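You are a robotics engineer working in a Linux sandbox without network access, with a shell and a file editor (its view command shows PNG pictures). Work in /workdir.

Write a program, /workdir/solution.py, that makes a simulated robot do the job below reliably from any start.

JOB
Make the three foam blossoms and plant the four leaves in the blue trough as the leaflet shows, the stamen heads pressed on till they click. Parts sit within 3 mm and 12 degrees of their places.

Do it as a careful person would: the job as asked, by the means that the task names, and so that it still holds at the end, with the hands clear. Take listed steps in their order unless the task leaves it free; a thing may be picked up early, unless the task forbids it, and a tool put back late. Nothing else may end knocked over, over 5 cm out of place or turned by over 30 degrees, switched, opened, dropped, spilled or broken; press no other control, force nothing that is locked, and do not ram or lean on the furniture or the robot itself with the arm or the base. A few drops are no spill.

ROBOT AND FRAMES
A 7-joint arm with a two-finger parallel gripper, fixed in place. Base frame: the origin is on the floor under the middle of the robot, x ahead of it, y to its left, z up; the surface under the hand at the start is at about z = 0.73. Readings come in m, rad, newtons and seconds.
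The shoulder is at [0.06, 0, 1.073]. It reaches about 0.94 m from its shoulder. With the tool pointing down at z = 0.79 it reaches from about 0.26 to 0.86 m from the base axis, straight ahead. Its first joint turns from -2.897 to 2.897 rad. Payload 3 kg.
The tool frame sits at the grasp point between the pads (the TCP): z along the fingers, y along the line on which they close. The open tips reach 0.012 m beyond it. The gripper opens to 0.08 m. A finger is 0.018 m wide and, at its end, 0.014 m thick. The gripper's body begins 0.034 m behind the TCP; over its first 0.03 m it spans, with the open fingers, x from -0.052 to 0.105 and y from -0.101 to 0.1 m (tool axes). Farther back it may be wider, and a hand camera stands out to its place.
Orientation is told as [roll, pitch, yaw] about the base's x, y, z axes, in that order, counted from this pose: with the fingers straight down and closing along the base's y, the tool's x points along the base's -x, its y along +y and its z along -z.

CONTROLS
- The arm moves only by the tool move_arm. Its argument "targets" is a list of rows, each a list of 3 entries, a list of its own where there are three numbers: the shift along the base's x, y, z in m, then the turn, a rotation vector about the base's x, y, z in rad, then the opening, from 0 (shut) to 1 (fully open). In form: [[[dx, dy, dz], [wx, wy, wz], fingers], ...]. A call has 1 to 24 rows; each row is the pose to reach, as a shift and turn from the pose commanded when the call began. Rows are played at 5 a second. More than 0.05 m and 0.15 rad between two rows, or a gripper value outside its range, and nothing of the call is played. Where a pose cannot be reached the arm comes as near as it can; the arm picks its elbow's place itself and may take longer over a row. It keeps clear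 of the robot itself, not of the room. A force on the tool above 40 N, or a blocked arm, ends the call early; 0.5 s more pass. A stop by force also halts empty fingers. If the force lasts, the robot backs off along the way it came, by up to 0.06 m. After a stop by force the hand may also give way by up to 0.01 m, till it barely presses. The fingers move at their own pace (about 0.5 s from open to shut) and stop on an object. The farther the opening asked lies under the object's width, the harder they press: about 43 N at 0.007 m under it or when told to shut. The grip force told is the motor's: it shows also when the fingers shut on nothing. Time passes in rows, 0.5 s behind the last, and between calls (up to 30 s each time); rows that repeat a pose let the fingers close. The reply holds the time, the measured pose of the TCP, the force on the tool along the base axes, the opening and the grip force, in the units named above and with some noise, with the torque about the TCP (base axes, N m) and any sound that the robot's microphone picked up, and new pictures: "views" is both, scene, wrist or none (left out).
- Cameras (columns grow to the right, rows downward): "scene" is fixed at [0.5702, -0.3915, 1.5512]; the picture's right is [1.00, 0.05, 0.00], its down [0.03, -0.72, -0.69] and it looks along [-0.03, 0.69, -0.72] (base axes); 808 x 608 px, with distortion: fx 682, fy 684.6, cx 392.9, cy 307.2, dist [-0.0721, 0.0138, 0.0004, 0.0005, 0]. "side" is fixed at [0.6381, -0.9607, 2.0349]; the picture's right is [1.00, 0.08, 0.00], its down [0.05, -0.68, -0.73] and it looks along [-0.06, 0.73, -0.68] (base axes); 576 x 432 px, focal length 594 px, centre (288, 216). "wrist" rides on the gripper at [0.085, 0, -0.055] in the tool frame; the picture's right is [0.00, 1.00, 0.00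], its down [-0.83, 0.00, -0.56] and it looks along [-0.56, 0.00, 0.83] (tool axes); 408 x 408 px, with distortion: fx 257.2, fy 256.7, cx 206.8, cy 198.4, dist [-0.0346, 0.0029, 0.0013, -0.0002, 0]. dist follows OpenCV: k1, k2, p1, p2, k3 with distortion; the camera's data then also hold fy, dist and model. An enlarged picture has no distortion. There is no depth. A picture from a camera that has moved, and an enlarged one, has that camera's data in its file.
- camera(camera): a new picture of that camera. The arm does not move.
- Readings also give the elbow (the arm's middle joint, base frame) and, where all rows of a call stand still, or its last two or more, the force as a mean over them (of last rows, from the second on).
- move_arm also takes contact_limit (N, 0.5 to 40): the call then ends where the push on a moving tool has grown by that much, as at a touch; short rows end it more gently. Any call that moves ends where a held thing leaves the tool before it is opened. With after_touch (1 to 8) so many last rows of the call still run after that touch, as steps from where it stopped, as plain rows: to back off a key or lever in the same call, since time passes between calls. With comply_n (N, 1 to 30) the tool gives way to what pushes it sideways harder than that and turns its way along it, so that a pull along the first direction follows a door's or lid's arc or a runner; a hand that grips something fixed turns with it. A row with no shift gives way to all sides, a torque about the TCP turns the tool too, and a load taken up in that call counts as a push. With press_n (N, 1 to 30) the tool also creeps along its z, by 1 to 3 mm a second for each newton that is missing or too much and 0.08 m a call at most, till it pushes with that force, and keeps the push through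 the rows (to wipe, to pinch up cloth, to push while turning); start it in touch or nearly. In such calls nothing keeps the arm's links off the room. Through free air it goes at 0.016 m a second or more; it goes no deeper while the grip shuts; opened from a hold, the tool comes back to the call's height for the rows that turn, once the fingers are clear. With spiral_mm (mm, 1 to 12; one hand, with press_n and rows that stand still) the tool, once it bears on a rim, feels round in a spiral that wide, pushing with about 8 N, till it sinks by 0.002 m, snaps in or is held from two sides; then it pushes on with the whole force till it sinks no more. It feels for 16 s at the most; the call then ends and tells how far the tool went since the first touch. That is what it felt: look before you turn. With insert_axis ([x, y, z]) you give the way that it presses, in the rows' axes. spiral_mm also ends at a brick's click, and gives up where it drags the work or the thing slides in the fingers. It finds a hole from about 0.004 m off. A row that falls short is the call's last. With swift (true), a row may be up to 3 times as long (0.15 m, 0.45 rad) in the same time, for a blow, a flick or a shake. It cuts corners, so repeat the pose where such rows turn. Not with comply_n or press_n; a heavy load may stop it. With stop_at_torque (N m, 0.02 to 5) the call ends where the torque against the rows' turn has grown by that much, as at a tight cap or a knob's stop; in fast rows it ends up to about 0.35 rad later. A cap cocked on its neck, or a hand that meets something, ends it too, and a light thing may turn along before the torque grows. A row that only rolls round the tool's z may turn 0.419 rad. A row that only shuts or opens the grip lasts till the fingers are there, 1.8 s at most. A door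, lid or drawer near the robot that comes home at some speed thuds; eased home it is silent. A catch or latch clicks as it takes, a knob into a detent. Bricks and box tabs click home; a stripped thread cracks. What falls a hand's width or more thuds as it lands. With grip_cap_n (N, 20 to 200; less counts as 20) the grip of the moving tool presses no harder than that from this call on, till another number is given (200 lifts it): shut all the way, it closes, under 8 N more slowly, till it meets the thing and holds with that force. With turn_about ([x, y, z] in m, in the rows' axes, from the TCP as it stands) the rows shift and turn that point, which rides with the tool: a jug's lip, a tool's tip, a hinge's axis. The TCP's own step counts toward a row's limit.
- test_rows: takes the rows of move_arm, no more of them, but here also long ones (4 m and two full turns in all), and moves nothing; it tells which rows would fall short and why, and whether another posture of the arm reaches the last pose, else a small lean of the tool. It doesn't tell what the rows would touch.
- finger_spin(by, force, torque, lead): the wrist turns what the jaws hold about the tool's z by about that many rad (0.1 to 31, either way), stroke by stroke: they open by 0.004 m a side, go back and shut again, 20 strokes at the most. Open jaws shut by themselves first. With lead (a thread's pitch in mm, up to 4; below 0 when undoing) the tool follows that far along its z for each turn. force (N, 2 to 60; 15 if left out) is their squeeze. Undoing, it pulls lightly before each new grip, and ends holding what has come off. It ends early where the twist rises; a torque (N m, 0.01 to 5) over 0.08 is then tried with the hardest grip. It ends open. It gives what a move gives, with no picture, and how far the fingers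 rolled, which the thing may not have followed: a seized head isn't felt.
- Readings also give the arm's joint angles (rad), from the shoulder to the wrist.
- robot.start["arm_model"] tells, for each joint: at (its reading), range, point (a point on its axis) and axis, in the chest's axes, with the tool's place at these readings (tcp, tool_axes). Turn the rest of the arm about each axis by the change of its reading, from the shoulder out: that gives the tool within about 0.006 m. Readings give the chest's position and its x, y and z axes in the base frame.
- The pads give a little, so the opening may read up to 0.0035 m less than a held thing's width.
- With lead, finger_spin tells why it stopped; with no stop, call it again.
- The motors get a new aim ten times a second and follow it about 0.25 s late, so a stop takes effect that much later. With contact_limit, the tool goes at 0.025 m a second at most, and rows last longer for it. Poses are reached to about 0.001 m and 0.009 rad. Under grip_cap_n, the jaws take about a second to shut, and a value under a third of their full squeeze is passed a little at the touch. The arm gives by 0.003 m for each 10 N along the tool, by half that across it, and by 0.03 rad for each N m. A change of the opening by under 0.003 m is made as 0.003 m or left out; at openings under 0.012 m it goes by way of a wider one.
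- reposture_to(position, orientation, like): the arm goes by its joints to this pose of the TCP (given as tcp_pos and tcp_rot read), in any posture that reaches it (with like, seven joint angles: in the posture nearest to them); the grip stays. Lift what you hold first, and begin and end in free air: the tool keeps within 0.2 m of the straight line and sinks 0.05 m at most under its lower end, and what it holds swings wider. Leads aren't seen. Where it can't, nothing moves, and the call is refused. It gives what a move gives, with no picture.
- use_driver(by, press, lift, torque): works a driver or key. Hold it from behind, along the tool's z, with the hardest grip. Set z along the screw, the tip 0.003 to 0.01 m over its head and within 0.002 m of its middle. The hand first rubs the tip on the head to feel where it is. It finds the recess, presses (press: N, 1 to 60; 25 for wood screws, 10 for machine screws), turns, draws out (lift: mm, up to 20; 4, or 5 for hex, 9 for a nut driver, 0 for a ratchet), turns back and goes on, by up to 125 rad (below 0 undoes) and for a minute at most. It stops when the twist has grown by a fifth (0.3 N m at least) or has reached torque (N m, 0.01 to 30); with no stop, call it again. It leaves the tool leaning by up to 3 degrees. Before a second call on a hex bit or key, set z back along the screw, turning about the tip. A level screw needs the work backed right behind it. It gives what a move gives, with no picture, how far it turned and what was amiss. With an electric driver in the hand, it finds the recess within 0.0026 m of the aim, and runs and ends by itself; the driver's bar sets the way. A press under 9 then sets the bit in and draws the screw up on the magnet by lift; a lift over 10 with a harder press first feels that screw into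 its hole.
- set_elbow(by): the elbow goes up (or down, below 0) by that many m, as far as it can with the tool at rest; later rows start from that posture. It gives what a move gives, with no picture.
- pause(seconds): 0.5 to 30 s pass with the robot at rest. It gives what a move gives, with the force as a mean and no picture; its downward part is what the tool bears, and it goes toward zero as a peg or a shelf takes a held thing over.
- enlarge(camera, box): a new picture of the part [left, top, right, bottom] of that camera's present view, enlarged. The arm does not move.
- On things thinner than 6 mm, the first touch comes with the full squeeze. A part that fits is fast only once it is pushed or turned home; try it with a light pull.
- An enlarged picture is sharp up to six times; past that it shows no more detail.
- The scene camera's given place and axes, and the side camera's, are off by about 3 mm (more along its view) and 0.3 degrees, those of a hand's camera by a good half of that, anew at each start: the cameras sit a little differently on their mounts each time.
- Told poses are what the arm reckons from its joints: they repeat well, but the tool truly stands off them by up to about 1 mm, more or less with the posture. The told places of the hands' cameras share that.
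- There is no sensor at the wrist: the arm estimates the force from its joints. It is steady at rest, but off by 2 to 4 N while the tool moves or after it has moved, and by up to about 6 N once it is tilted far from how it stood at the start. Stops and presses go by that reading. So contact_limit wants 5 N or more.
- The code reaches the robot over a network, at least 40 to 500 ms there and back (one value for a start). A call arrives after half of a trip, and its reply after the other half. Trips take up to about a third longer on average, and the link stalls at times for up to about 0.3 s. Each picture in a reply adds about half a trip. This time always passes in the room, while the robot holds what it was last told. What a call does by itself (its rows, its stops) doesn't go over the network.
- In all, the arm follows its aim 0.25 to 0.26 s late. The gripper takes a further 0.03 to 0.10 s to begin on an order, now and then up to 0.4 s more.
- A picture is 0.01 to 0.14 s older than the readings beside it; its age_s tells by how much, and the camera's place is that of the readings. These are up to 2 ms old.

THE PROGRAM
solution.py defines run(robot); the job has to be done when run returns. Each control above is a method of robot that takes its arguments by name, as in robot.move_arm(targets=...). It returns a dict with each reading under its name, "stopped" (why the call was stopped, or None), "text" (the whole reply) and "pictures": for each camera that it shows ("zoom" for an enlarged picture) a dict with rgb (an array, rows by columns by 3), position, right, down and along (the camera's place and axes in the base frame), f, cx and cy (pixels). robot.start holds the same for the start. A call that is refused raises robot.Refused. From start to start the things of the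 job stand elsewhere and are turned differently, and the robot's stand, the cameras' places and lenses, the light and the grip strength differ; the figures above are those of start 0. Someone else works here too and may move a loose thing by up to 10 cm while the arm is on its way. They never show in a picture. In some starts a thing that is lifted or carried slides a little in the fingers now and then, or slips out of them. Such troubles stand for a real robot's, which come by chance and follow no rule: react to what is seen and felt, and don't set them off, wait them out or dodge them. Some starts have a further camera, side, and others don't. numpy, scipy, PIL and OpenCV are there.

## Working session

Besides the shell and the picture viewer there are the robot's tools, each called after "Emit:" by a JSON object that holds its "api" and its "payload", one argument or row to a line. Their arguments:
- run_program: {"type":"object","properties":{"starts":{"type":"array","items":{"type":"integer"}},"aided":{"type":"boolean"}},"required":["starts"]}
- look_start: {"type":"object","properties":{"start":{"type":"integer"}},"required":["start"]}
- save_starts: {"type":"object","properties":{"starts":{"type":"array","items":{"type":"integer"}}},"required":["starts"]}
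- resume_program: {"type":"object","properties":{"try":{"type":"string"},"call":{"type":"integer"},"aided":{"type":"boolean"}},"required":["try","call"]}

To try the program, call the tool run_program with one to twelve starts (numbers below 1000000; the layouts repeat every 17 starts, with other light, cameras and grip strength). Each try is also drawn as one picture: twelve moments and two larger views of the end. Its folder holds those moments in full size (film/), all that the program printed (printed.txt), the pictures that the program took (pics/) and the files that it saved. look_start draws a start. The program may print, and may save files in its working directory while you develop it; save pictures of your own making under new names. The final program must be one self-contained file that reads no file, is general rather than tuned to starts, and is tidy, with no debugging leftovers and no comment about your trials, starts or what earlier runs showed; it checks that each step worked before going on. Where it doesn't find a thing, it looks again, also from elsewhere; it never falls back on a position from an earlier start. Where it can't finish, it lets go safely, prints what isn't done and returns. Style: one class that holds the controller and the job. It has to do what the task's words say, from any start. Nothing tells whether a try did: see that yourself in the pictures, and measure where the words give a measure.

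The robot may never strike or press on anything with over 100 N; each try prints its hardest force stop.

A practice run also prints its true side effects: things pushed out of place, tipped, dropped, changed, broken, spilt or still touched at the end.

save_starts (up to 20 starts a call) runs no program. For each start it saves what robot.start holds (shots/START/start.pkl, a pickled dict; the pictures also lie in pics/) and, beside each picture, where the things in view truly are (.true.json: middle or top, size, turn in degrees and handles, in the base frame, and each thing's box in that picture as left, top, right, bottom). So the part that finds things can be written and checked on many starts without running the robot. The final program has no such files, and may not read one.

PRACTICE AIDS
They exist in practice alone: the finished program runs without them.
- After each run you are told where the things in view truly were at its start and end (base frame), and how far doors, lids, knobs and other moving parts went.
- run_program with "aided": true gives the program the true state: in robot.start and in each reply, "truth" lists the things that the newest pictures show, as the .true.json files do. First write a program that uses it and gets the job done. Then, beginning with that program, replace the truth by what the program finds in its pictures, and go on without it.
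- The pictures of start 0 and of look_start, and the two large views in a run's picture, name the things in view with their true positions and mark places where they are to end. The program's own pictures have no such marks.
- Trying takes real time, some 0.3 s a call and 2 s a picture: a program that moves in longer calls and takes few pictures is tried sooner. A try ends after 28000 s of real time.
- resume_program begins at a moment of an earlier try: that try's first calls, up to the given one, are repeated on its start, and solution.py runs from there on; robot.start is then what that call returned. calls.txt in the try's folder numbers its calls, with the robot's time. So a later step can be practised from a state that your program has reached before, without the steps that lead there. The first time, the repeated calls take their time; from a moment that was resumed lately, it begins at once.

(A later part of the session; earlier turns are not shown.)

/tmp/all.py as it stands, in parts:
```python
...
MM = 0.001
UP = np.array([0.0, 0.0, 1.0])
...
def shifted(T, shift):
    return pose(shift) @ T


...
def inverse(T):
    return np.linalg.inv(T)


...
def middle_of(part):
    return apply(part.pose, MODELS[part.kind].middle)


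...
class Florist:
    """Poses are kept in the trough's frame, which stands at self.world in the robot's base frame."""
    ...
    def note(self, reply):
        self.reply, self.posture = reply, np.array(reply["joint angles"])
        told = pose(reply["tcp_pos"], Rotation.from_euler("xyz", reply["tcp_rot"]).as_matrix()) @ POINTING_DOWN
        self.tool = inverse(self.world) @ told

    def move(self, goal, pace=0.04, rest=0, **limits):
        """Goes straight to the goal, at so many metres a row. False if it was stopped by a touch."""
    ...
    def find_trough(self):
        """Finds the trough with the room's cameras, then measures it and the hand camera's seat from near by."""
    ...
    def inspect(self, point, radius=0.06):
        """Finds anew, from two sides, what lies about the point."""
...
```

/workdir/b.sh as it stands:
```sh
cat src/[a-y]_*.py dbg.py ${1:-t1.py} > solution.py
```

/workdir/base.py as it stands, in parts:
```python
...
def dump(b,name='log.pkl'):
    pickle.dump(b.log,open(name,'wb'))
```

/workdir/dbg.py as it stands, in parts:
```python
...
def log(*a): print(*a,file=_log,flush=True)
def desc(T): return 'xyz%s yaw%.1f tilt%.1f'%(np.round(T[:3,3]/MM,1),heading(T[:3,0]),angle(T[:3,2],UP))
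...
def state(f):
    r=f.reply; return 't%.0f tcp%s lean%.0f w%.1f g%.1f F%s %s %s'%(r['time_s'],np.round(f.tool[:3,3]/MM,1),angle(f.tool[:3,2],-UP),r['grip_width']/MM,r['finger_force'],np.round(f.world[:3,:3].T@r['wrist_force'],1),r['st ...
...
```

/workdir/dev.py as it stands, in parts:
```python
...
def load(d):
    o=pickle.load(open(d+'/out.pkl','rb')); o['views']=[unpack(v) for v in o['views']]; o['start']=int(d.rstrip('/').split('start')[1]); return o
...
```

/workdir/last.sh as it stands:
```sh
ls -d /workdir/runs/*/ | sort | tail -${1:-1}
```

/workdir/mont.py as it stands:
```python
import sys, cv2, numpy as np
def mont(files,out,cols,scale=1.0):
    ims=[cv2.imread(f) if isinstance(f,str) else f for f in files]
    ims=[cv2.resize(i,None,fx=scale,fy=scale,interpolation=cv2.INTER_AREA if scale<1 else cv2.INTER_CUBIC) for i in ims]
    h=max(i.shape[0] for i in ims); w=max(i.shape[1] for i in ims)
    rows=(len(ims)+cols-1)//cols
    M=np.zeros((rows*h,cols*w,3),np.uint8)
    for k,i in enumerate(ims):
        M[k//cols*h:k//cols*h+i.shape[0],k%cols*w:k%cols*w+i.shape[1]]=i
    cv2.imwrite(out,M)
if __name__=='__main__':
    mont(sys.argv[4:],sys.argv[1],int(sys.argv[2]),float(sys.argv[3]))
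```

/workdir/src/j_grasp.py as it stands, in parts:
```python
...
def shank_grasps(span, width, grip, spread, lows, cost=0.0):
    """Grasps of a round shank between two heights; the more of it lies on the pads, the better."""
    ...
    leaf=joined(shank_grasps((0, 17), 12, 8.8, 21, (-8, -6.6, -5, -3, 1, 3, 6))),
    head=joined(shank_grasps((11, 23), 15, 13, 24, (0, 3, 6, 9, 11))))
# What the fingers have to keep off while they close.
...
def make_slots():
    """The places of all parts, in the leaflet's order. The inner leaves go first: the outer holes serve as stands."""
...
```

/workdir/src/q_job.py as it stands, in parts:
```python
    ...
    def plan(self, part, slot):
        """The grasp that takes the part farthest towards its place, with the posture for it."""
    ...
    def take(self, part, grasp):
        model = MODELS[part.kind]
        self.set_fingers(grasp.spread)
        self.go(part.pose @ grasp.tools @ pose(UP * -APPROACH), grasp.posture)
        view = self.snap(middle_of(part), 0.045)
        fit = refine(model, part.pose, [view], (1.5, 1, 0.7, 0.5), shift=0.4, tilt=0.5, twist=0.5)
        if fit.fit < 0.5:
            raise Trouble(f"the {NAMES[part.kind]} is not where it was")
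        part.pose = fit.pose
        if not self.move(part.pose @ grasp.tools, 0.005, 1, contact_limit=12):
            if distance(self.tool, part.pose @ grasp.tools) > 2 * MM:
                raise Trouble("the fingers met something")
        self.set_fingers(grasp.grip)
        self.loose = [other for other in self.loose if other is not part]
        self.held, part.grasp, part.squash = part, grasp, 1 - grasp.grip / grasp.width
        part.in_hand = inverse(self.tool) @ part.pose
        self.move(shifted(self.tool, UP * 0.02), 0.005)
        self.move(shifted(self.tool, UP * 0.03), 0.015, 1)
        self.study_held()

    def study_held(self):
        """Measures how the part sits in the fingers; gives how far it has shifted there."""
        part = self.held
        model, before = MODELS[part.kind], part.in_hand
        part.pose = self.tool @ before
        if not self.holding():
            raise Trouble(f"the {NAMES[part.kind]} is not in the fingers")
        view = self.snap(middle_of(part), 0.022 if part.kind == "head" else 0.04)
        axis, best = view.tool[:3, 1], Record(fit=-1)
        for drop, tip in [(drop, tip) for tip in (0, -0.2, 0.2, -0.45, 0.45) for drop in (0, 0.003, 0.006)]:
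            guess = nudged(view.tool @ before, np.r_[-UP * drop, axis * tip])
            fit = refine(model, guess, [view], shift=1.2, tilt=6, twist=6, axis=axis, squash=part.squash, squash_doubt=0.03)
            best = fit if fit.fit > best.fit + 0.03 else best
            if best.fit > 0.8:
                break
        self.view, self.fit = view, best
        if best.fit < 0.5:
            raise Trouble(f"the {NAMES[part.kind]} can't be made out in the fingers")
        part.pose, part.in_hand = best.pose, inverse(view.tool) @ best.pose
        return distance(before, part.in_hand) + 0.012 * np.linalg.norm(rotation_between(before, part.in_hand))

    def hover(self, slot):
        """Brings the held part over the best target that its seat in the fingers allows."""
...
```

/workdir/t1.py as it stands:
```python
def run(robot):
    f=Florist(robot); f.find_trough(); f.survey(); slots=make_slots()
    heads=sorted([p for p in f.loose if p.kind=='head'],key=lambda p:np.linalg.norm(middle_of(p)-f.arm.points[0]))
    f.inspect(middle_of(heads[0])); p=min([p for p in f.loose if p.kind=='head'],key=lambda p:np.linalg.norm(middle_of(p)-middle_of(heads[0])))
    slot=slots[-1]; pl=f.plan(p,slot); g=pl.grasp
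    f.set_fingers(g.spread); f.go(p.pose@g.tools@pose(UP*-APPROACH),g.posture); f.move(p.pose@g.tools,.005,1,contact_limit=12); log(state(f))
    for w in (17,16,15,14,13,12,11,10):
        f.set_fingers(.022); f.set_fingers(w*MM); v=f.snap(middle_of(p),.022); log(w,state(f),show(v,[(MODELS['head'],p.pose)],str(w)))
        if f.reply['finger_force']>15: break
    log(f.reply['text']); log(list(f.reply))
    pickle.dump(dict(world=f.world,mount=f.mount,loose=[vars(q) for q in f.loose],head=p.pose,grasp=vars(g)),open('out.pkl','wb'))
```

```bash
cd /workdir && sed -i "s/key=lambda p:np.linalg.norm(middle_of(p)-f.arm.points\[0\]))/key=lambda p:abs(middle_of(p)[0]-.3))/" t1.py && sh b.sh
```

```text
(no output)
```

Emit:
{"api": "run_program", "payload": {
  "starts": [11]
}}

```text
start 11: the program ran to its end; ended at 115 s after 53 calls; force stops 0; side effects: blossom stamens is still touched; picture: runs/021_start11/film.png
truly, at the start (base frame, m): calyx middle [0.284, 0.415, 0.742], turned -112.0 degrees; large petal layer middle [0.147, 0.574, 0.742], turned -67.0 degrees; medium petal layer middle [0.23, 0.454, 0.743], turned 56.0 degrees; small petal layer middle [0.352, 0.335, 0.744], turned -24.0 degrees; calyx middle [0.496, 0.552, 0.742], turned -82.0 degrees; large petal layer middle [0.257, 0.612, 0.742], turned -20.0 degrees; medium petal layer middle [0.34, 0.551, 0.743], turned 139.0 degrees; small petal layer middle [0.432, 0.289, 0.744], turned -2.0 degrees; calyx middle [0.561, 0.495, 0.742], turned 39.0 degrees; large petal layer middle [0.279, 0.73, 0.737], turned 133.0 degrees; medium petal layer middle [0.382, 0.686, 0.743], turned -63.0 degrees; small petal layer middle [0.495, 0.226, 0.744], turned 23.0 degrees;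 leaf pick middle [0.659, 0.054, 0.751], turned 71.0 degrees; leaf pick middle [0.663, -0.061, 0.745], turned -99.0 degrees; leaf pick middle [0.904, 0.24, 0.751], turned 92.0 degrees; leaf pick middle [0.828, 0.316, 0.745], turned 180.0 degrees
truly, at the end (base frame, m): calyx middle [0.284, 0.415, 0.742], turned -112.0 degrees; large petal layer middle [0.147, 0.574, 0.742], turned -67.0 degrees; medium petal layer middle [0.23, 0.454, 0.743], turned 56.0 degrees; small petal layer middle [0.352, 0.335, 0.744], turned -24.0 degrees; calyx middle [0.496, 0.552, 0.742], turned -82.0 degrees; large petal layer middle [0.257, 0.612, 0.742], turned -20.0 degrees; medium petal layer middle [0.34, 0.551, 0.743], turned 139.0 degrees; small petal layer middle [0.432, 0.289, 0.744], turned -2.0 degrees; calyx middle [0.561, 0.495, 0.742], turned 39.0 degrees; large petal layer middle [0.279, 0.73, 0.737], turned 133.0 degrees; medium petal layer middle [0.382, 0.686, 0.743], turned -63.0 degrees; small petal layer middle [0.495, 0.226, 0.744], turned 23.0 degrees; leaf pick middle [0.659, 0.054, 0.751], turned 71.0 degrees; leaf pick middle [0.663, -0.061, 0.745], turned -99.0 degrees; leaf pick middle [0.904, 0.24, 0.751], turned 92.0 degrees; leaf pick middle [0.828, 0.316, 0.745], turned 180.0 degrees
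```

```bash
cd /workdir && d=$(sh last.sh); echo $d; cat $d/log.txt; python mont.py v/a.png 5 0.8 $d/d*.jpg
```

```text
/workdir/runs/021_start11/
inspect 6.9s [304.  32. -29.] [('head', array([349.,  49., -30.]), True), ('head', array([305.,  32., -33.]), True)] d001
plan 0.6s stamen head of blossom 3 xyz[293.9  27.4 -34.2] yaw51.9 tilt84.6 -> home xyz[95.  22.  65.5] yaw160.0 tilt0.0 cost 2.63 G [-8.6  0.  17.2] theta 77 lean 8
t101 tcp[309.4  32.3 -24.1] lean8 w24.1 g0.0 F[-1.1  0.2 -0.3]  
17 t109 tcp[309.4  32.6 -24.5] lean9 w17.4 g1.5 F[-1.1  0.6  0.6]   d002
16 t114 tcp[309.4  32.5 -24.4] lean9 w16.3 g34.3 F[-1.   0.7  0.3]   d003
time_s: 114.0
tcp_pos: [0.7818, 0.1755, 0.7528]
tcp_rot: [0.058, 0.138, -0.405]
wrist_force: [-0.2, 1.2, 0.3]
mean force: [-0.21, 1.17, 0.36]
wrist_torque: [-0.15, -0.12, 0.01]
grip_width: 0.0163
finger_force: 34.3
joint angles: [0.176, 1.11, 0.056, 1.133, 0.091, 0.981, 0.56]
elbow: [0.374, 0.061, 1.139]
joints allow a turn about the tool's z of: [1.745, -4.538]
chest position: [-0.0001, -0.0, 1.073]
chest axes: [[1.0, 0.0, 0.0], [0.0, 1.0, 0.0], [0.0, 0.0, 1.0]]
['stopped', 'text', 'time_s', 'tcp_pos', 'tcp_rot', 'wrist_force', 'mean force', 'wrist_torque', 'grip_width', 'finger_force', 'joint angles', 'elbow', "joints allow a turn about the tool's z of", 'chest position', 'chest axes', 'pictures']
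```

View /workdir/v/a.png

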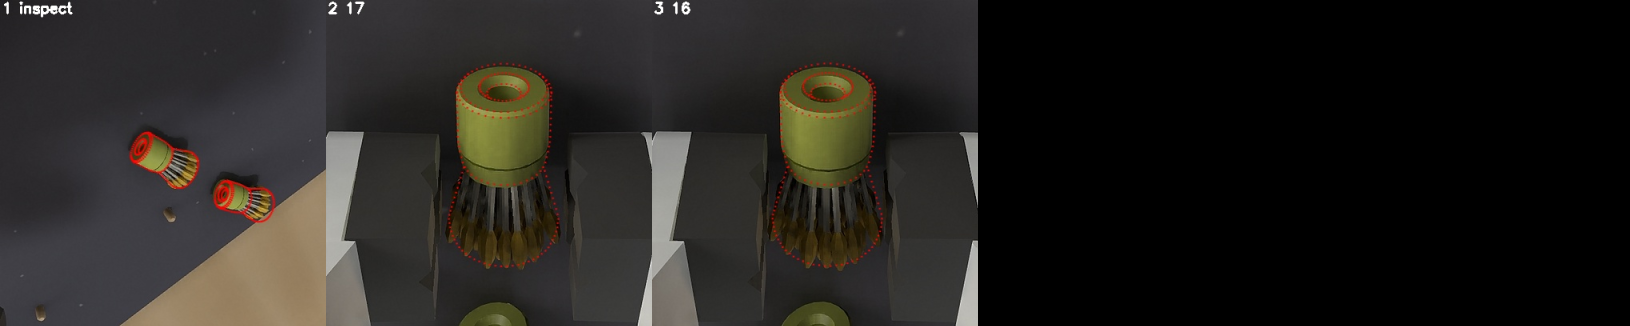

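```bash
cd /workdir && cat >> dbg.py <<'E'
class Counted:
    def __init__(s,robot,n=0,start=None): s.r,s.n,s.Refused=robot,n,robot.Refused; s.start=start or robot.start
    def __getattr__(s,name):
        def call(**k):
            s.n+=1; r=getattr(s.r,name)(**k)
            if 'sound' in r['text'] or 'microphone' in r['text'] or 'heard' in r['text']: log('    SOUND',s.n,[l for l in r['text'].split('\n') if 'sound' in l or 'microphone' in l or 'heard' in l])
            if r.get('stopped'): log('    stop',s.n,r['stopped'])
            return r
        return call
def save(f):
    d={k:v for k,v in vars(f).items() if k not in('robot','views','view','fit','lens')}; d['reply']=None
    pickle.dump(d,open('s%04d.pkl'%f.robot.n,'wb')); log('saved',f.robot.n)
def restore(robot,run,n):
    st=pickle.load(open('/workdir/shots/%d/start.pkl'%int(run.split('start')[1]),'rb')) if not os.path.exists('/workdir/runs/%s/start.pkl'%run) else pickle.load(open('/workdir/runs/%s/start.pkl'%run,'rb'))
    f=Florist(Counted(robot,n,st)); vars(f).update(pickle.load(open('/workdir/runs/%s/s%04d.pkl'%(run,n),'rb'))); f.note(f.robot.pause(seconds=.5)); pickle.dump(st,open('start.pkl','wb')); return f
def fresh(robot):
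    st=dict(robot.start); st['pictures']={'wrist':st['pictures']['wrist'],'scene':None}; pickle.dump(st,open('start.pkl','wb')); return Florist(Counted(robot))
import os
E
python - <<'E'
s=open('src/j_grasp.py').read()
s=s.replace("shank_grasps((11, 23), 15, 13, 24, (0, 3, 6, 9, 11))","shank_grasps((11, 23), 17, 15.8, 25, (0, 3, 6, 9, 11))")
open('src/j_grasp.py','w').write(s)
s=open('src/q_job.py').read()
s=s.replace("part.squash = part, grasp, 1 - grasp.grip / grasp.width","part.squash = part, grasp, (1 - grasp.grip / grasp.width) * (part.kind != \"head\")")
s=s.replace("squash=part.squash, squash_doubt=0.03)","squash=part.squash,\n                         squash_doubt=0.15 * part.squash + 1e-5)")
open('src/q_job.py','w').write(s)
E
cat > t1.py <<'E'
def run(robot):
    f=fresh(robot); f.find_trough(); slots=make_slots()
    f.inspect(np.array([.305,.032,-.033])); p=min([p for p in f.loose if p.kind=='head'],key=lambda p:np.linalg.norm(middle_of(p)-[.305,.032,-.033]))
    slot=slots[-1]; pl=f.plan(p,slot); f.take(p,pl.grasp); save(f)
    t=f.hover(slot); log(t.role,desc(t.pose),state(f)); save(f)
    for z in (42,39,38,37,36,35,34,33,32,31,30):
        ok=f.move(shifted(t.pose,UP*(z-35.5)*MM)@inverse(p.in_hand),.003,3); log(z,ok,state(f))
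        if z in (38,35,32): f.study_held()
        if abs(f.reply['wrist_force'][2])>25: break
    f.study_held(); save(f)
E
sh b.sh
```

```text
(no output)
```

Emit:
{"api": "run_program", "payload": {
  "starts": [11]
}}

```text
start 11: the program ran to its end; ended at 103 s after 59 calls; force stops 0; side effects: blossom stamens is still touched; picture: runs/022_start11/film.png
truly, at the start (base frame, m): calyx middle [0.284, 0.415, 0.742], turned -112.0 degrees; large petal layer middle [0.147, 0.574, 0.742], turned -67.0 degrees; medium petal layer middle [0.23, 0.454, 0.743], turned 56.0 degrees; small petal layer middle [0.352, 0.335, 0.744], turned -24.0 degrees; calyx middle [0.496, 0.552, 0.742], turned -82.0 degrees; large petal layer middle [0.257, 0.612, 0.742], turned -20.0 degrees; medium petal layer middle [0.34, 0.551, 0.743], turned 139.0 degrees; small petal layer middle [0.432, 0.289, 0.744], turned -2.0 degrees; calyx middle [0.561, 0.495, 0.742], turned 39.0 degrees; large petal layer middle [0.279, 0.73, 0.737], turned 133.0 degrees; medium petal layer middle [0.382, 0.686, 0.743], turned -63.0 degrees; small petal layer middle [0.495, 0.226, 0.744], turned 23.0 degrees; leaf pick middle [0.659, 0.054, 0.751], turned 71.0 degrees; leaf pick middle [0.663, -0.061, 0.745], turned -99.0 degrees; leaf pick middle [0.904, 0.24, 0.751], turned 92.0 degrees; leaf pick middle [0.828, 0.316, 0.745], turned 180.0 degrees
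truly, at the end (base frame, m): calyx middle [0.284, 0.415, 0.742], turned -112.0 degrees; large petal layer middle [0.146, 0.574, 0.742], turned -67.0 degrees; medium petal layer middle [0.23, 0.454, 0.743], turned 56.0 degrees; small petal layer middle [0.352, 0.335, 0.744], turned -24.0 degrees; calyx middle [0.496, 0.552, 0.742], turned -82.0 degrees; large petal layer middle [0.257, 0.612, 0.742], turned -20.0 degrees; medium petal layer middle [0.34, 0.551, 0.743], turned 139.0 degrees; small petal layer middle [0.432, 0.289, 0.744], turned -2.0 degrees; calyx middle [0.561, 0.495, 0.742], turned 39.0 degrees; large petal layer middle [0.279, 0.73, 0.737], turned 132.0 degrees; medium petal layer middle [0.382, 0.686, 0.743], turned -63.0 degrees; small petal layer middle [0.495, 0.226, 0.744], turned 23.0 degrees; leaf pick middle [0.659, 0.054, 0.751], turned 71.0 degrees; leaf pick middle [0.663, -0.061, 0.745], turned -99.0 degrees; leaf pick middle [0.904, 0.24, 0.751], turned 92.0 degrees; leaf pick middle [0.828, 0.316, 0.745], turned 180.0 degrees
```

```bash
cd /workdir && d=$(sh last.sh); echo $d; cat $d/log.txt; python mont.py v/a.png 4 0.9 $d/d*.jpg
```

```text
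/workdir/runs/022_start11/
inspect 8.2s [305.  32. -33.] [('head', array([305.,  33., -32.]), True), ('head', array([347.,  49., -32.]), False)] d001
plan 0.4s stamen head of blossom 3 xyz[293.8  28.1 -33.5] yaw-60.7 tilt83.6 -> home xyz[95.  22.  65.5] yaw120.0 tilt0.0 cost 2.60 G [-7.2 -6.1 15.9] theta 66 lean 18
  held moved 1.6 fit 0.80 sq -0.00 [-10.7   0.8  15.4] xyz[292.3  27.   16.1] yaw-57.8 tilt82.9 d002 t61 tcp[307.6  32.4  27.3] lean18 w16.3 g18.4 F[-0.8 -1.3  0.1]  
saved 35
  held moved 1.9 fit 0.79 sq 0.00 [-11.9   0.8  16. ] xyz[94.2 20.6 77.4] yaw142.4 tilt1.3 d003 t76 tcp[104.8  21.2  95.1] lean65 w16.3 g18.7 F[-0.3 -1.8 -2.6]  
home xyz[95.  22.  65.5] yaw140.0 tilt0.0 t78 tcp[104.7  21.8  96.7] lean66 w16.3 g19.2 F[ 0.8 -1.5 -3.3]  
saved 44
42 True t81 tcp[104.6  22.   89.7] lean66 w16.3 g18.3 F[ 0.6 -0.9 -3.4]  
39 True t83 tcp[104.7  21.   86.3] lean66 w16.3 g18.8 F[-0.6 -0.5 -2.5]  
38 True t84 tcp[105.5  21.3  85.5] lean66 w16.3 g18.1 F[-0.6 -0.1 -2.9]  
  held moved 1.0 fit 0.78 sq 0.00 [-12.5   0.8  16.4] xyz[94.5 21.  67.2] yaw140.2 tilt1.2 d004 t84 tcp[105.5  21.3  85.5] lean66 w16.3 g18.1 F[-0.6 -0.1 -2.9]  
37 True t87 tcp[104.8  21.9  85.2] lean67 w16.3 g18.7 F[ 0.1 -0.4 -2.2]  
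36 True t89 tcp[105.7  21.4  83.8] lean67 w16.3 g18.6 F[ 0.6 -0.5 -2.1]  
35 True t91 tcp[105.6  21.6  82.8] lean67 w16.3 g18.4 F[ 0.5 -0.1 -2.9]  
  held moved 0.5 fit 0.76 sq 0.00 [-12.9   0.8  16.6] xyz[93.9 21.2 64.4] yaw140.0 tilt0.8 d005 t91 tcp[105.6  21.6  82.8] lean67 w16.3 g18.4 F[ 0.5 -0.1 -2.9]  
34 True t94 tcp[105.8  21.2  81.5] lean68 w16.3 g18.7 F[ 2.5  0.4 -2.4]  
33 True t96 tcp[105.6  21.2  81.5] lean68 w16.3 g19.0 F[ 2.5  0.5 -2.3]  
32 True t98 tcp[105.2  21.5  80.2] lean68 w16.3 g19.0 F[ 1.8  0.4 -3. ]  
  held moved 4.2 fit 0.81 sq 0.00 [-16.2   0.9  18.2] xyz[93.2 21.4 57.9] yaw137.8 tilt1.5 d006 t98 tcp[105.2  21.5  80.2] lean68 w16.3 g19.0 F[ 1.8  0.4 -3. ]  
31 True t100 tcp[105.8  21.6  82.6] lean69 w16.3 g18.3 F[ 0.8 -1.1 -2.5]  
30 True t102 tcp[105.8  21.8  81.5] lean69 w16.3 g18.3 F[ 1.4 -1.3 -2.4]  
  held moved 7.9 fit 0.86 sq 0.00 [-22.3   0.8  22.2] xyz[91.6 21.1 52.8] yaw137.5 tilt1.7 d007 t102 tcp[105.8  21.8  81.5] lean69 w16.3 g18.3 F[ 1.4 -1.3 -2.4]  
saved 59
```

View /workdir/v/a.png

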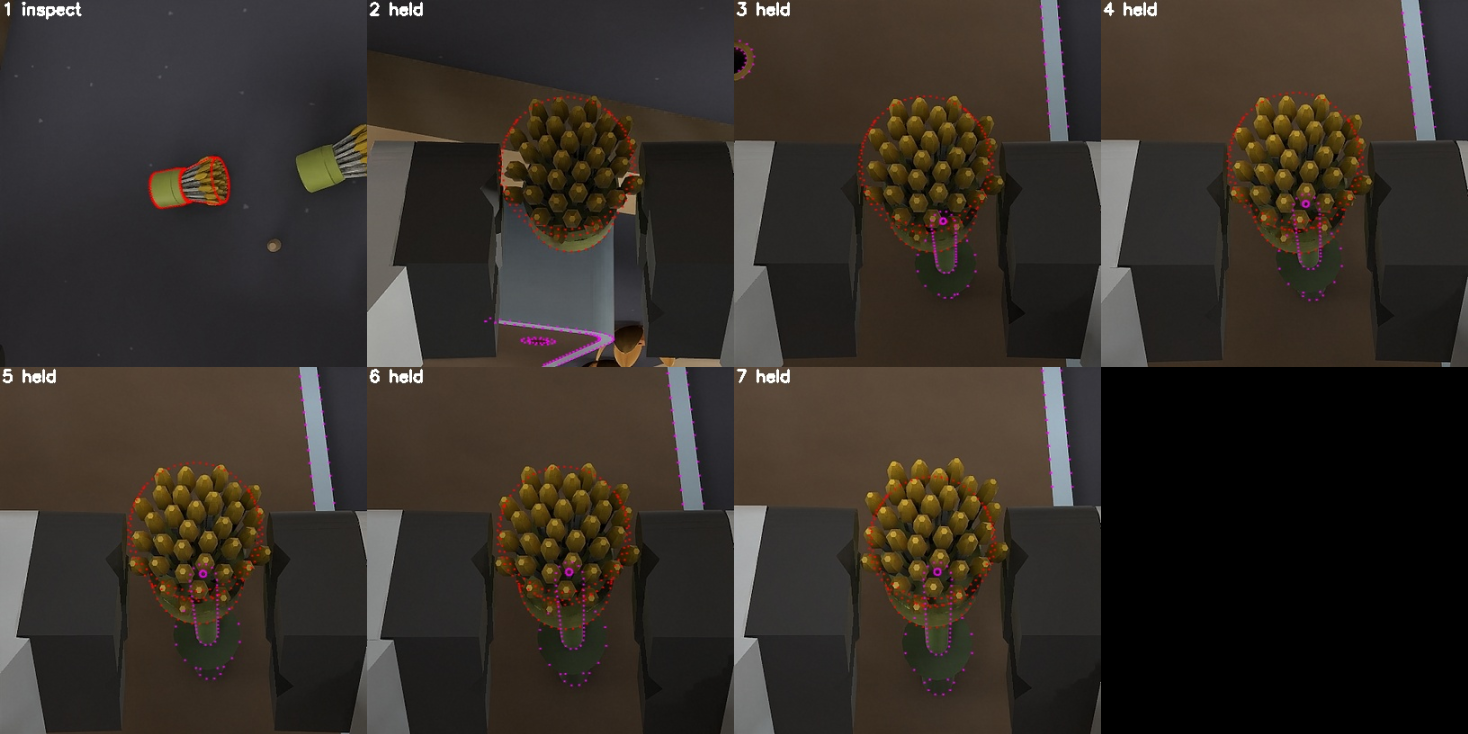

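```bash
cd /workdir && ls -la . src && wc -l src/*.py
```

```text
.:
total 324
drwxr-xr-x  8 agent agent  4096 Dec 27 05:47 .
drwxr-xr-x 22 root  root   4096 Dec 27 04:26 ..
-rw-r--r--  1 agent agent    52 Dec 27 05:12 b.sh
-rw-r--r--  1 agent agent  3561 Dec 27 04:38 base.py
-rw-r--r--  1 agent agent   584 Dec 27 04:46 chk1.py
-rw-r--r--  1 agent agent  1252 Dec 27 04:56 chk2.py
-rw-r--r--  1 agent agent   663 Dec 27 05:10 chk3.py
-rw-r--r--  1 agent agent   443 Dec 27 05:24 chk4.py
-rw-r--r--  1 agent agent   475 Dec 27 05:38 chk5.py
-rw-r--r--  1 agent agent  1769 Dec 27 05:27 chk6.py
-rw-r--r--  1 agent agent  1322 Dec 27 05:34 chk7.py
-rw-r--r--  1 agent agent  1253 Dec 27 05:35 chk8.py
-rw-r--r--  1 agent agent   604 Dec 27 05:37 chk9.py
-rw-r--r--  1 agent agent  3542 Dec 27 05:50 dbg.py
-rw-r--r--  1 agent agent  4562 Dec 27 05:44 dev.py
-rw-r--r--  1 agent agent  1703 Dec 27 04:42 fit2.py
-rw-r--r--  1 agent agent  2059 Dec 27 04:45 fit3.py
-rw-r--r--  1 agent agent  2408 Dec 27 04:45 fit4.py
-rw-r--r--  1 agent agent  2267 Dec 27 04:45 fit5.py
-rw-r--r--  1 agent agent  1261 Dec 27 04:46 fit6.py
-rw-r--r--  1 agent agent  1943 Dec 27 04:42 fit_trough.py
-rw-r--r--  1 agent agent   832 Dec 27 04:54 hand1.py
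-rw-r--r--  1 agent agent    46 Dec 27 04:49 last.sh
-rw-r--r--  1 agent agent 70366 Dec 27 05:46 layouts.pkl
-rw-r--r--  1 agent agent   762 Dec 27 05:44 mk.py
-rw-r--r--  1 agent agent   619 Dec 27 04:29 mont.py
-rw-r--r--  1 agent agent  1316 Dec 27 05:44 off.py
drwxr-xr-x  2 agent agent  4096 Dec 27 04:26 pics
drwxr-xr-x 39 agent agent  4096 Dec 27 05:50 runs
-rw-r--r--  1 agent agent  3766 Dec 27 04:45 shapes.pkl
-rw-r--r--  1 agent agent  3705 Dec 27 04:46 shapes2.pkl
drwxr-xr-x 19 agent agent  4096 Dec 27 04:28 shots
-rw-r--r--  1 agent agent 75567 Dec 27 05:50 solution.py
drwxr-xr-x  2 agent agent  4096 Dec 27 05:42 src
drwxr-xr-x  3 agent agent  4096 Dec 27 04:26 start0
-rw-r--r--  1 agent agent   621 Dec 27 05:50 t1.py
-rw-r--r--  1 agent agent  1875 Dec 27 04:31 tl.py
-rw-r--r--  1 agent agent  1086 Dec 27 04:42 trough0.pkl
-rw-r--r--  1 agent agent  1103 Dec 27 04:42 trough1.pkl
-rw-r--r--  1 agent agent  2876 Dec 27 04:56 troughs.pkl
drwxr-xr-x  2 agent agent  4096 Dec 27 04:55 v
-rw-r--r--  1 agent agent  4313 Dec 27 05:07 xbase.py

src:
total 96
drwxr-xr-x 2 agent agent  4096 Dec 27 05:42 .
drwxr-xr-x 8 agent agent  4096 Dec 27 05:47 ..
-rw-r--r-- 1 agent agent  4759 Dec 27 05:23 a_geom.py
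-rw-r--r-- 1 agent agent  3932 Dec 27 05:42 b_kit.py
-rw-r--r-- 1 agent agent  4983 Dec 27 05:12 c_view.py
-rw-r--r-- 1 agent agent  2925 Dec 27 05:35 d_fit.py
-rw-r--r-- 1 agent agent  2718 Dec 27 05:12 e_find.py
-rw-r--r-- 1 agent agent  3946 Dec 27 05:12 f_arm.py
-rw-r--r-- 1 agent agent  6279 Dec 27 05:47 g_room.py
-rw-r--r-- 1 agent agent  3733 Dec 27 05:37 h_parts.py
-rw-r--r-- 1 agent agent 10777 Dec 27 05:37 i_search.py
-rw-r--r-- 1 agent agent  7779 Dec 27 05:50 j_grasp.py
-rw-r--r-- 1 agent agent 11373 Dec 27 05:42 p_ctrl.py
-rw-r--r-- 1 agent agent  8200 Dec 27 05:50 q_job.py
  135 src/a_geom.py
   68 src/b_kit.py
  100 src/c_view.py
   58 src/d_fit.py
   49 src/e_find.py
   68 src/f_arm.py
  130 src/g_room.py
   65 src/h_parts.py
  203 src/i_search.py
  138 src/j_grasp.py
  211 src/p_ctrl.py
  141 src/q_job.py
 1366 total
```

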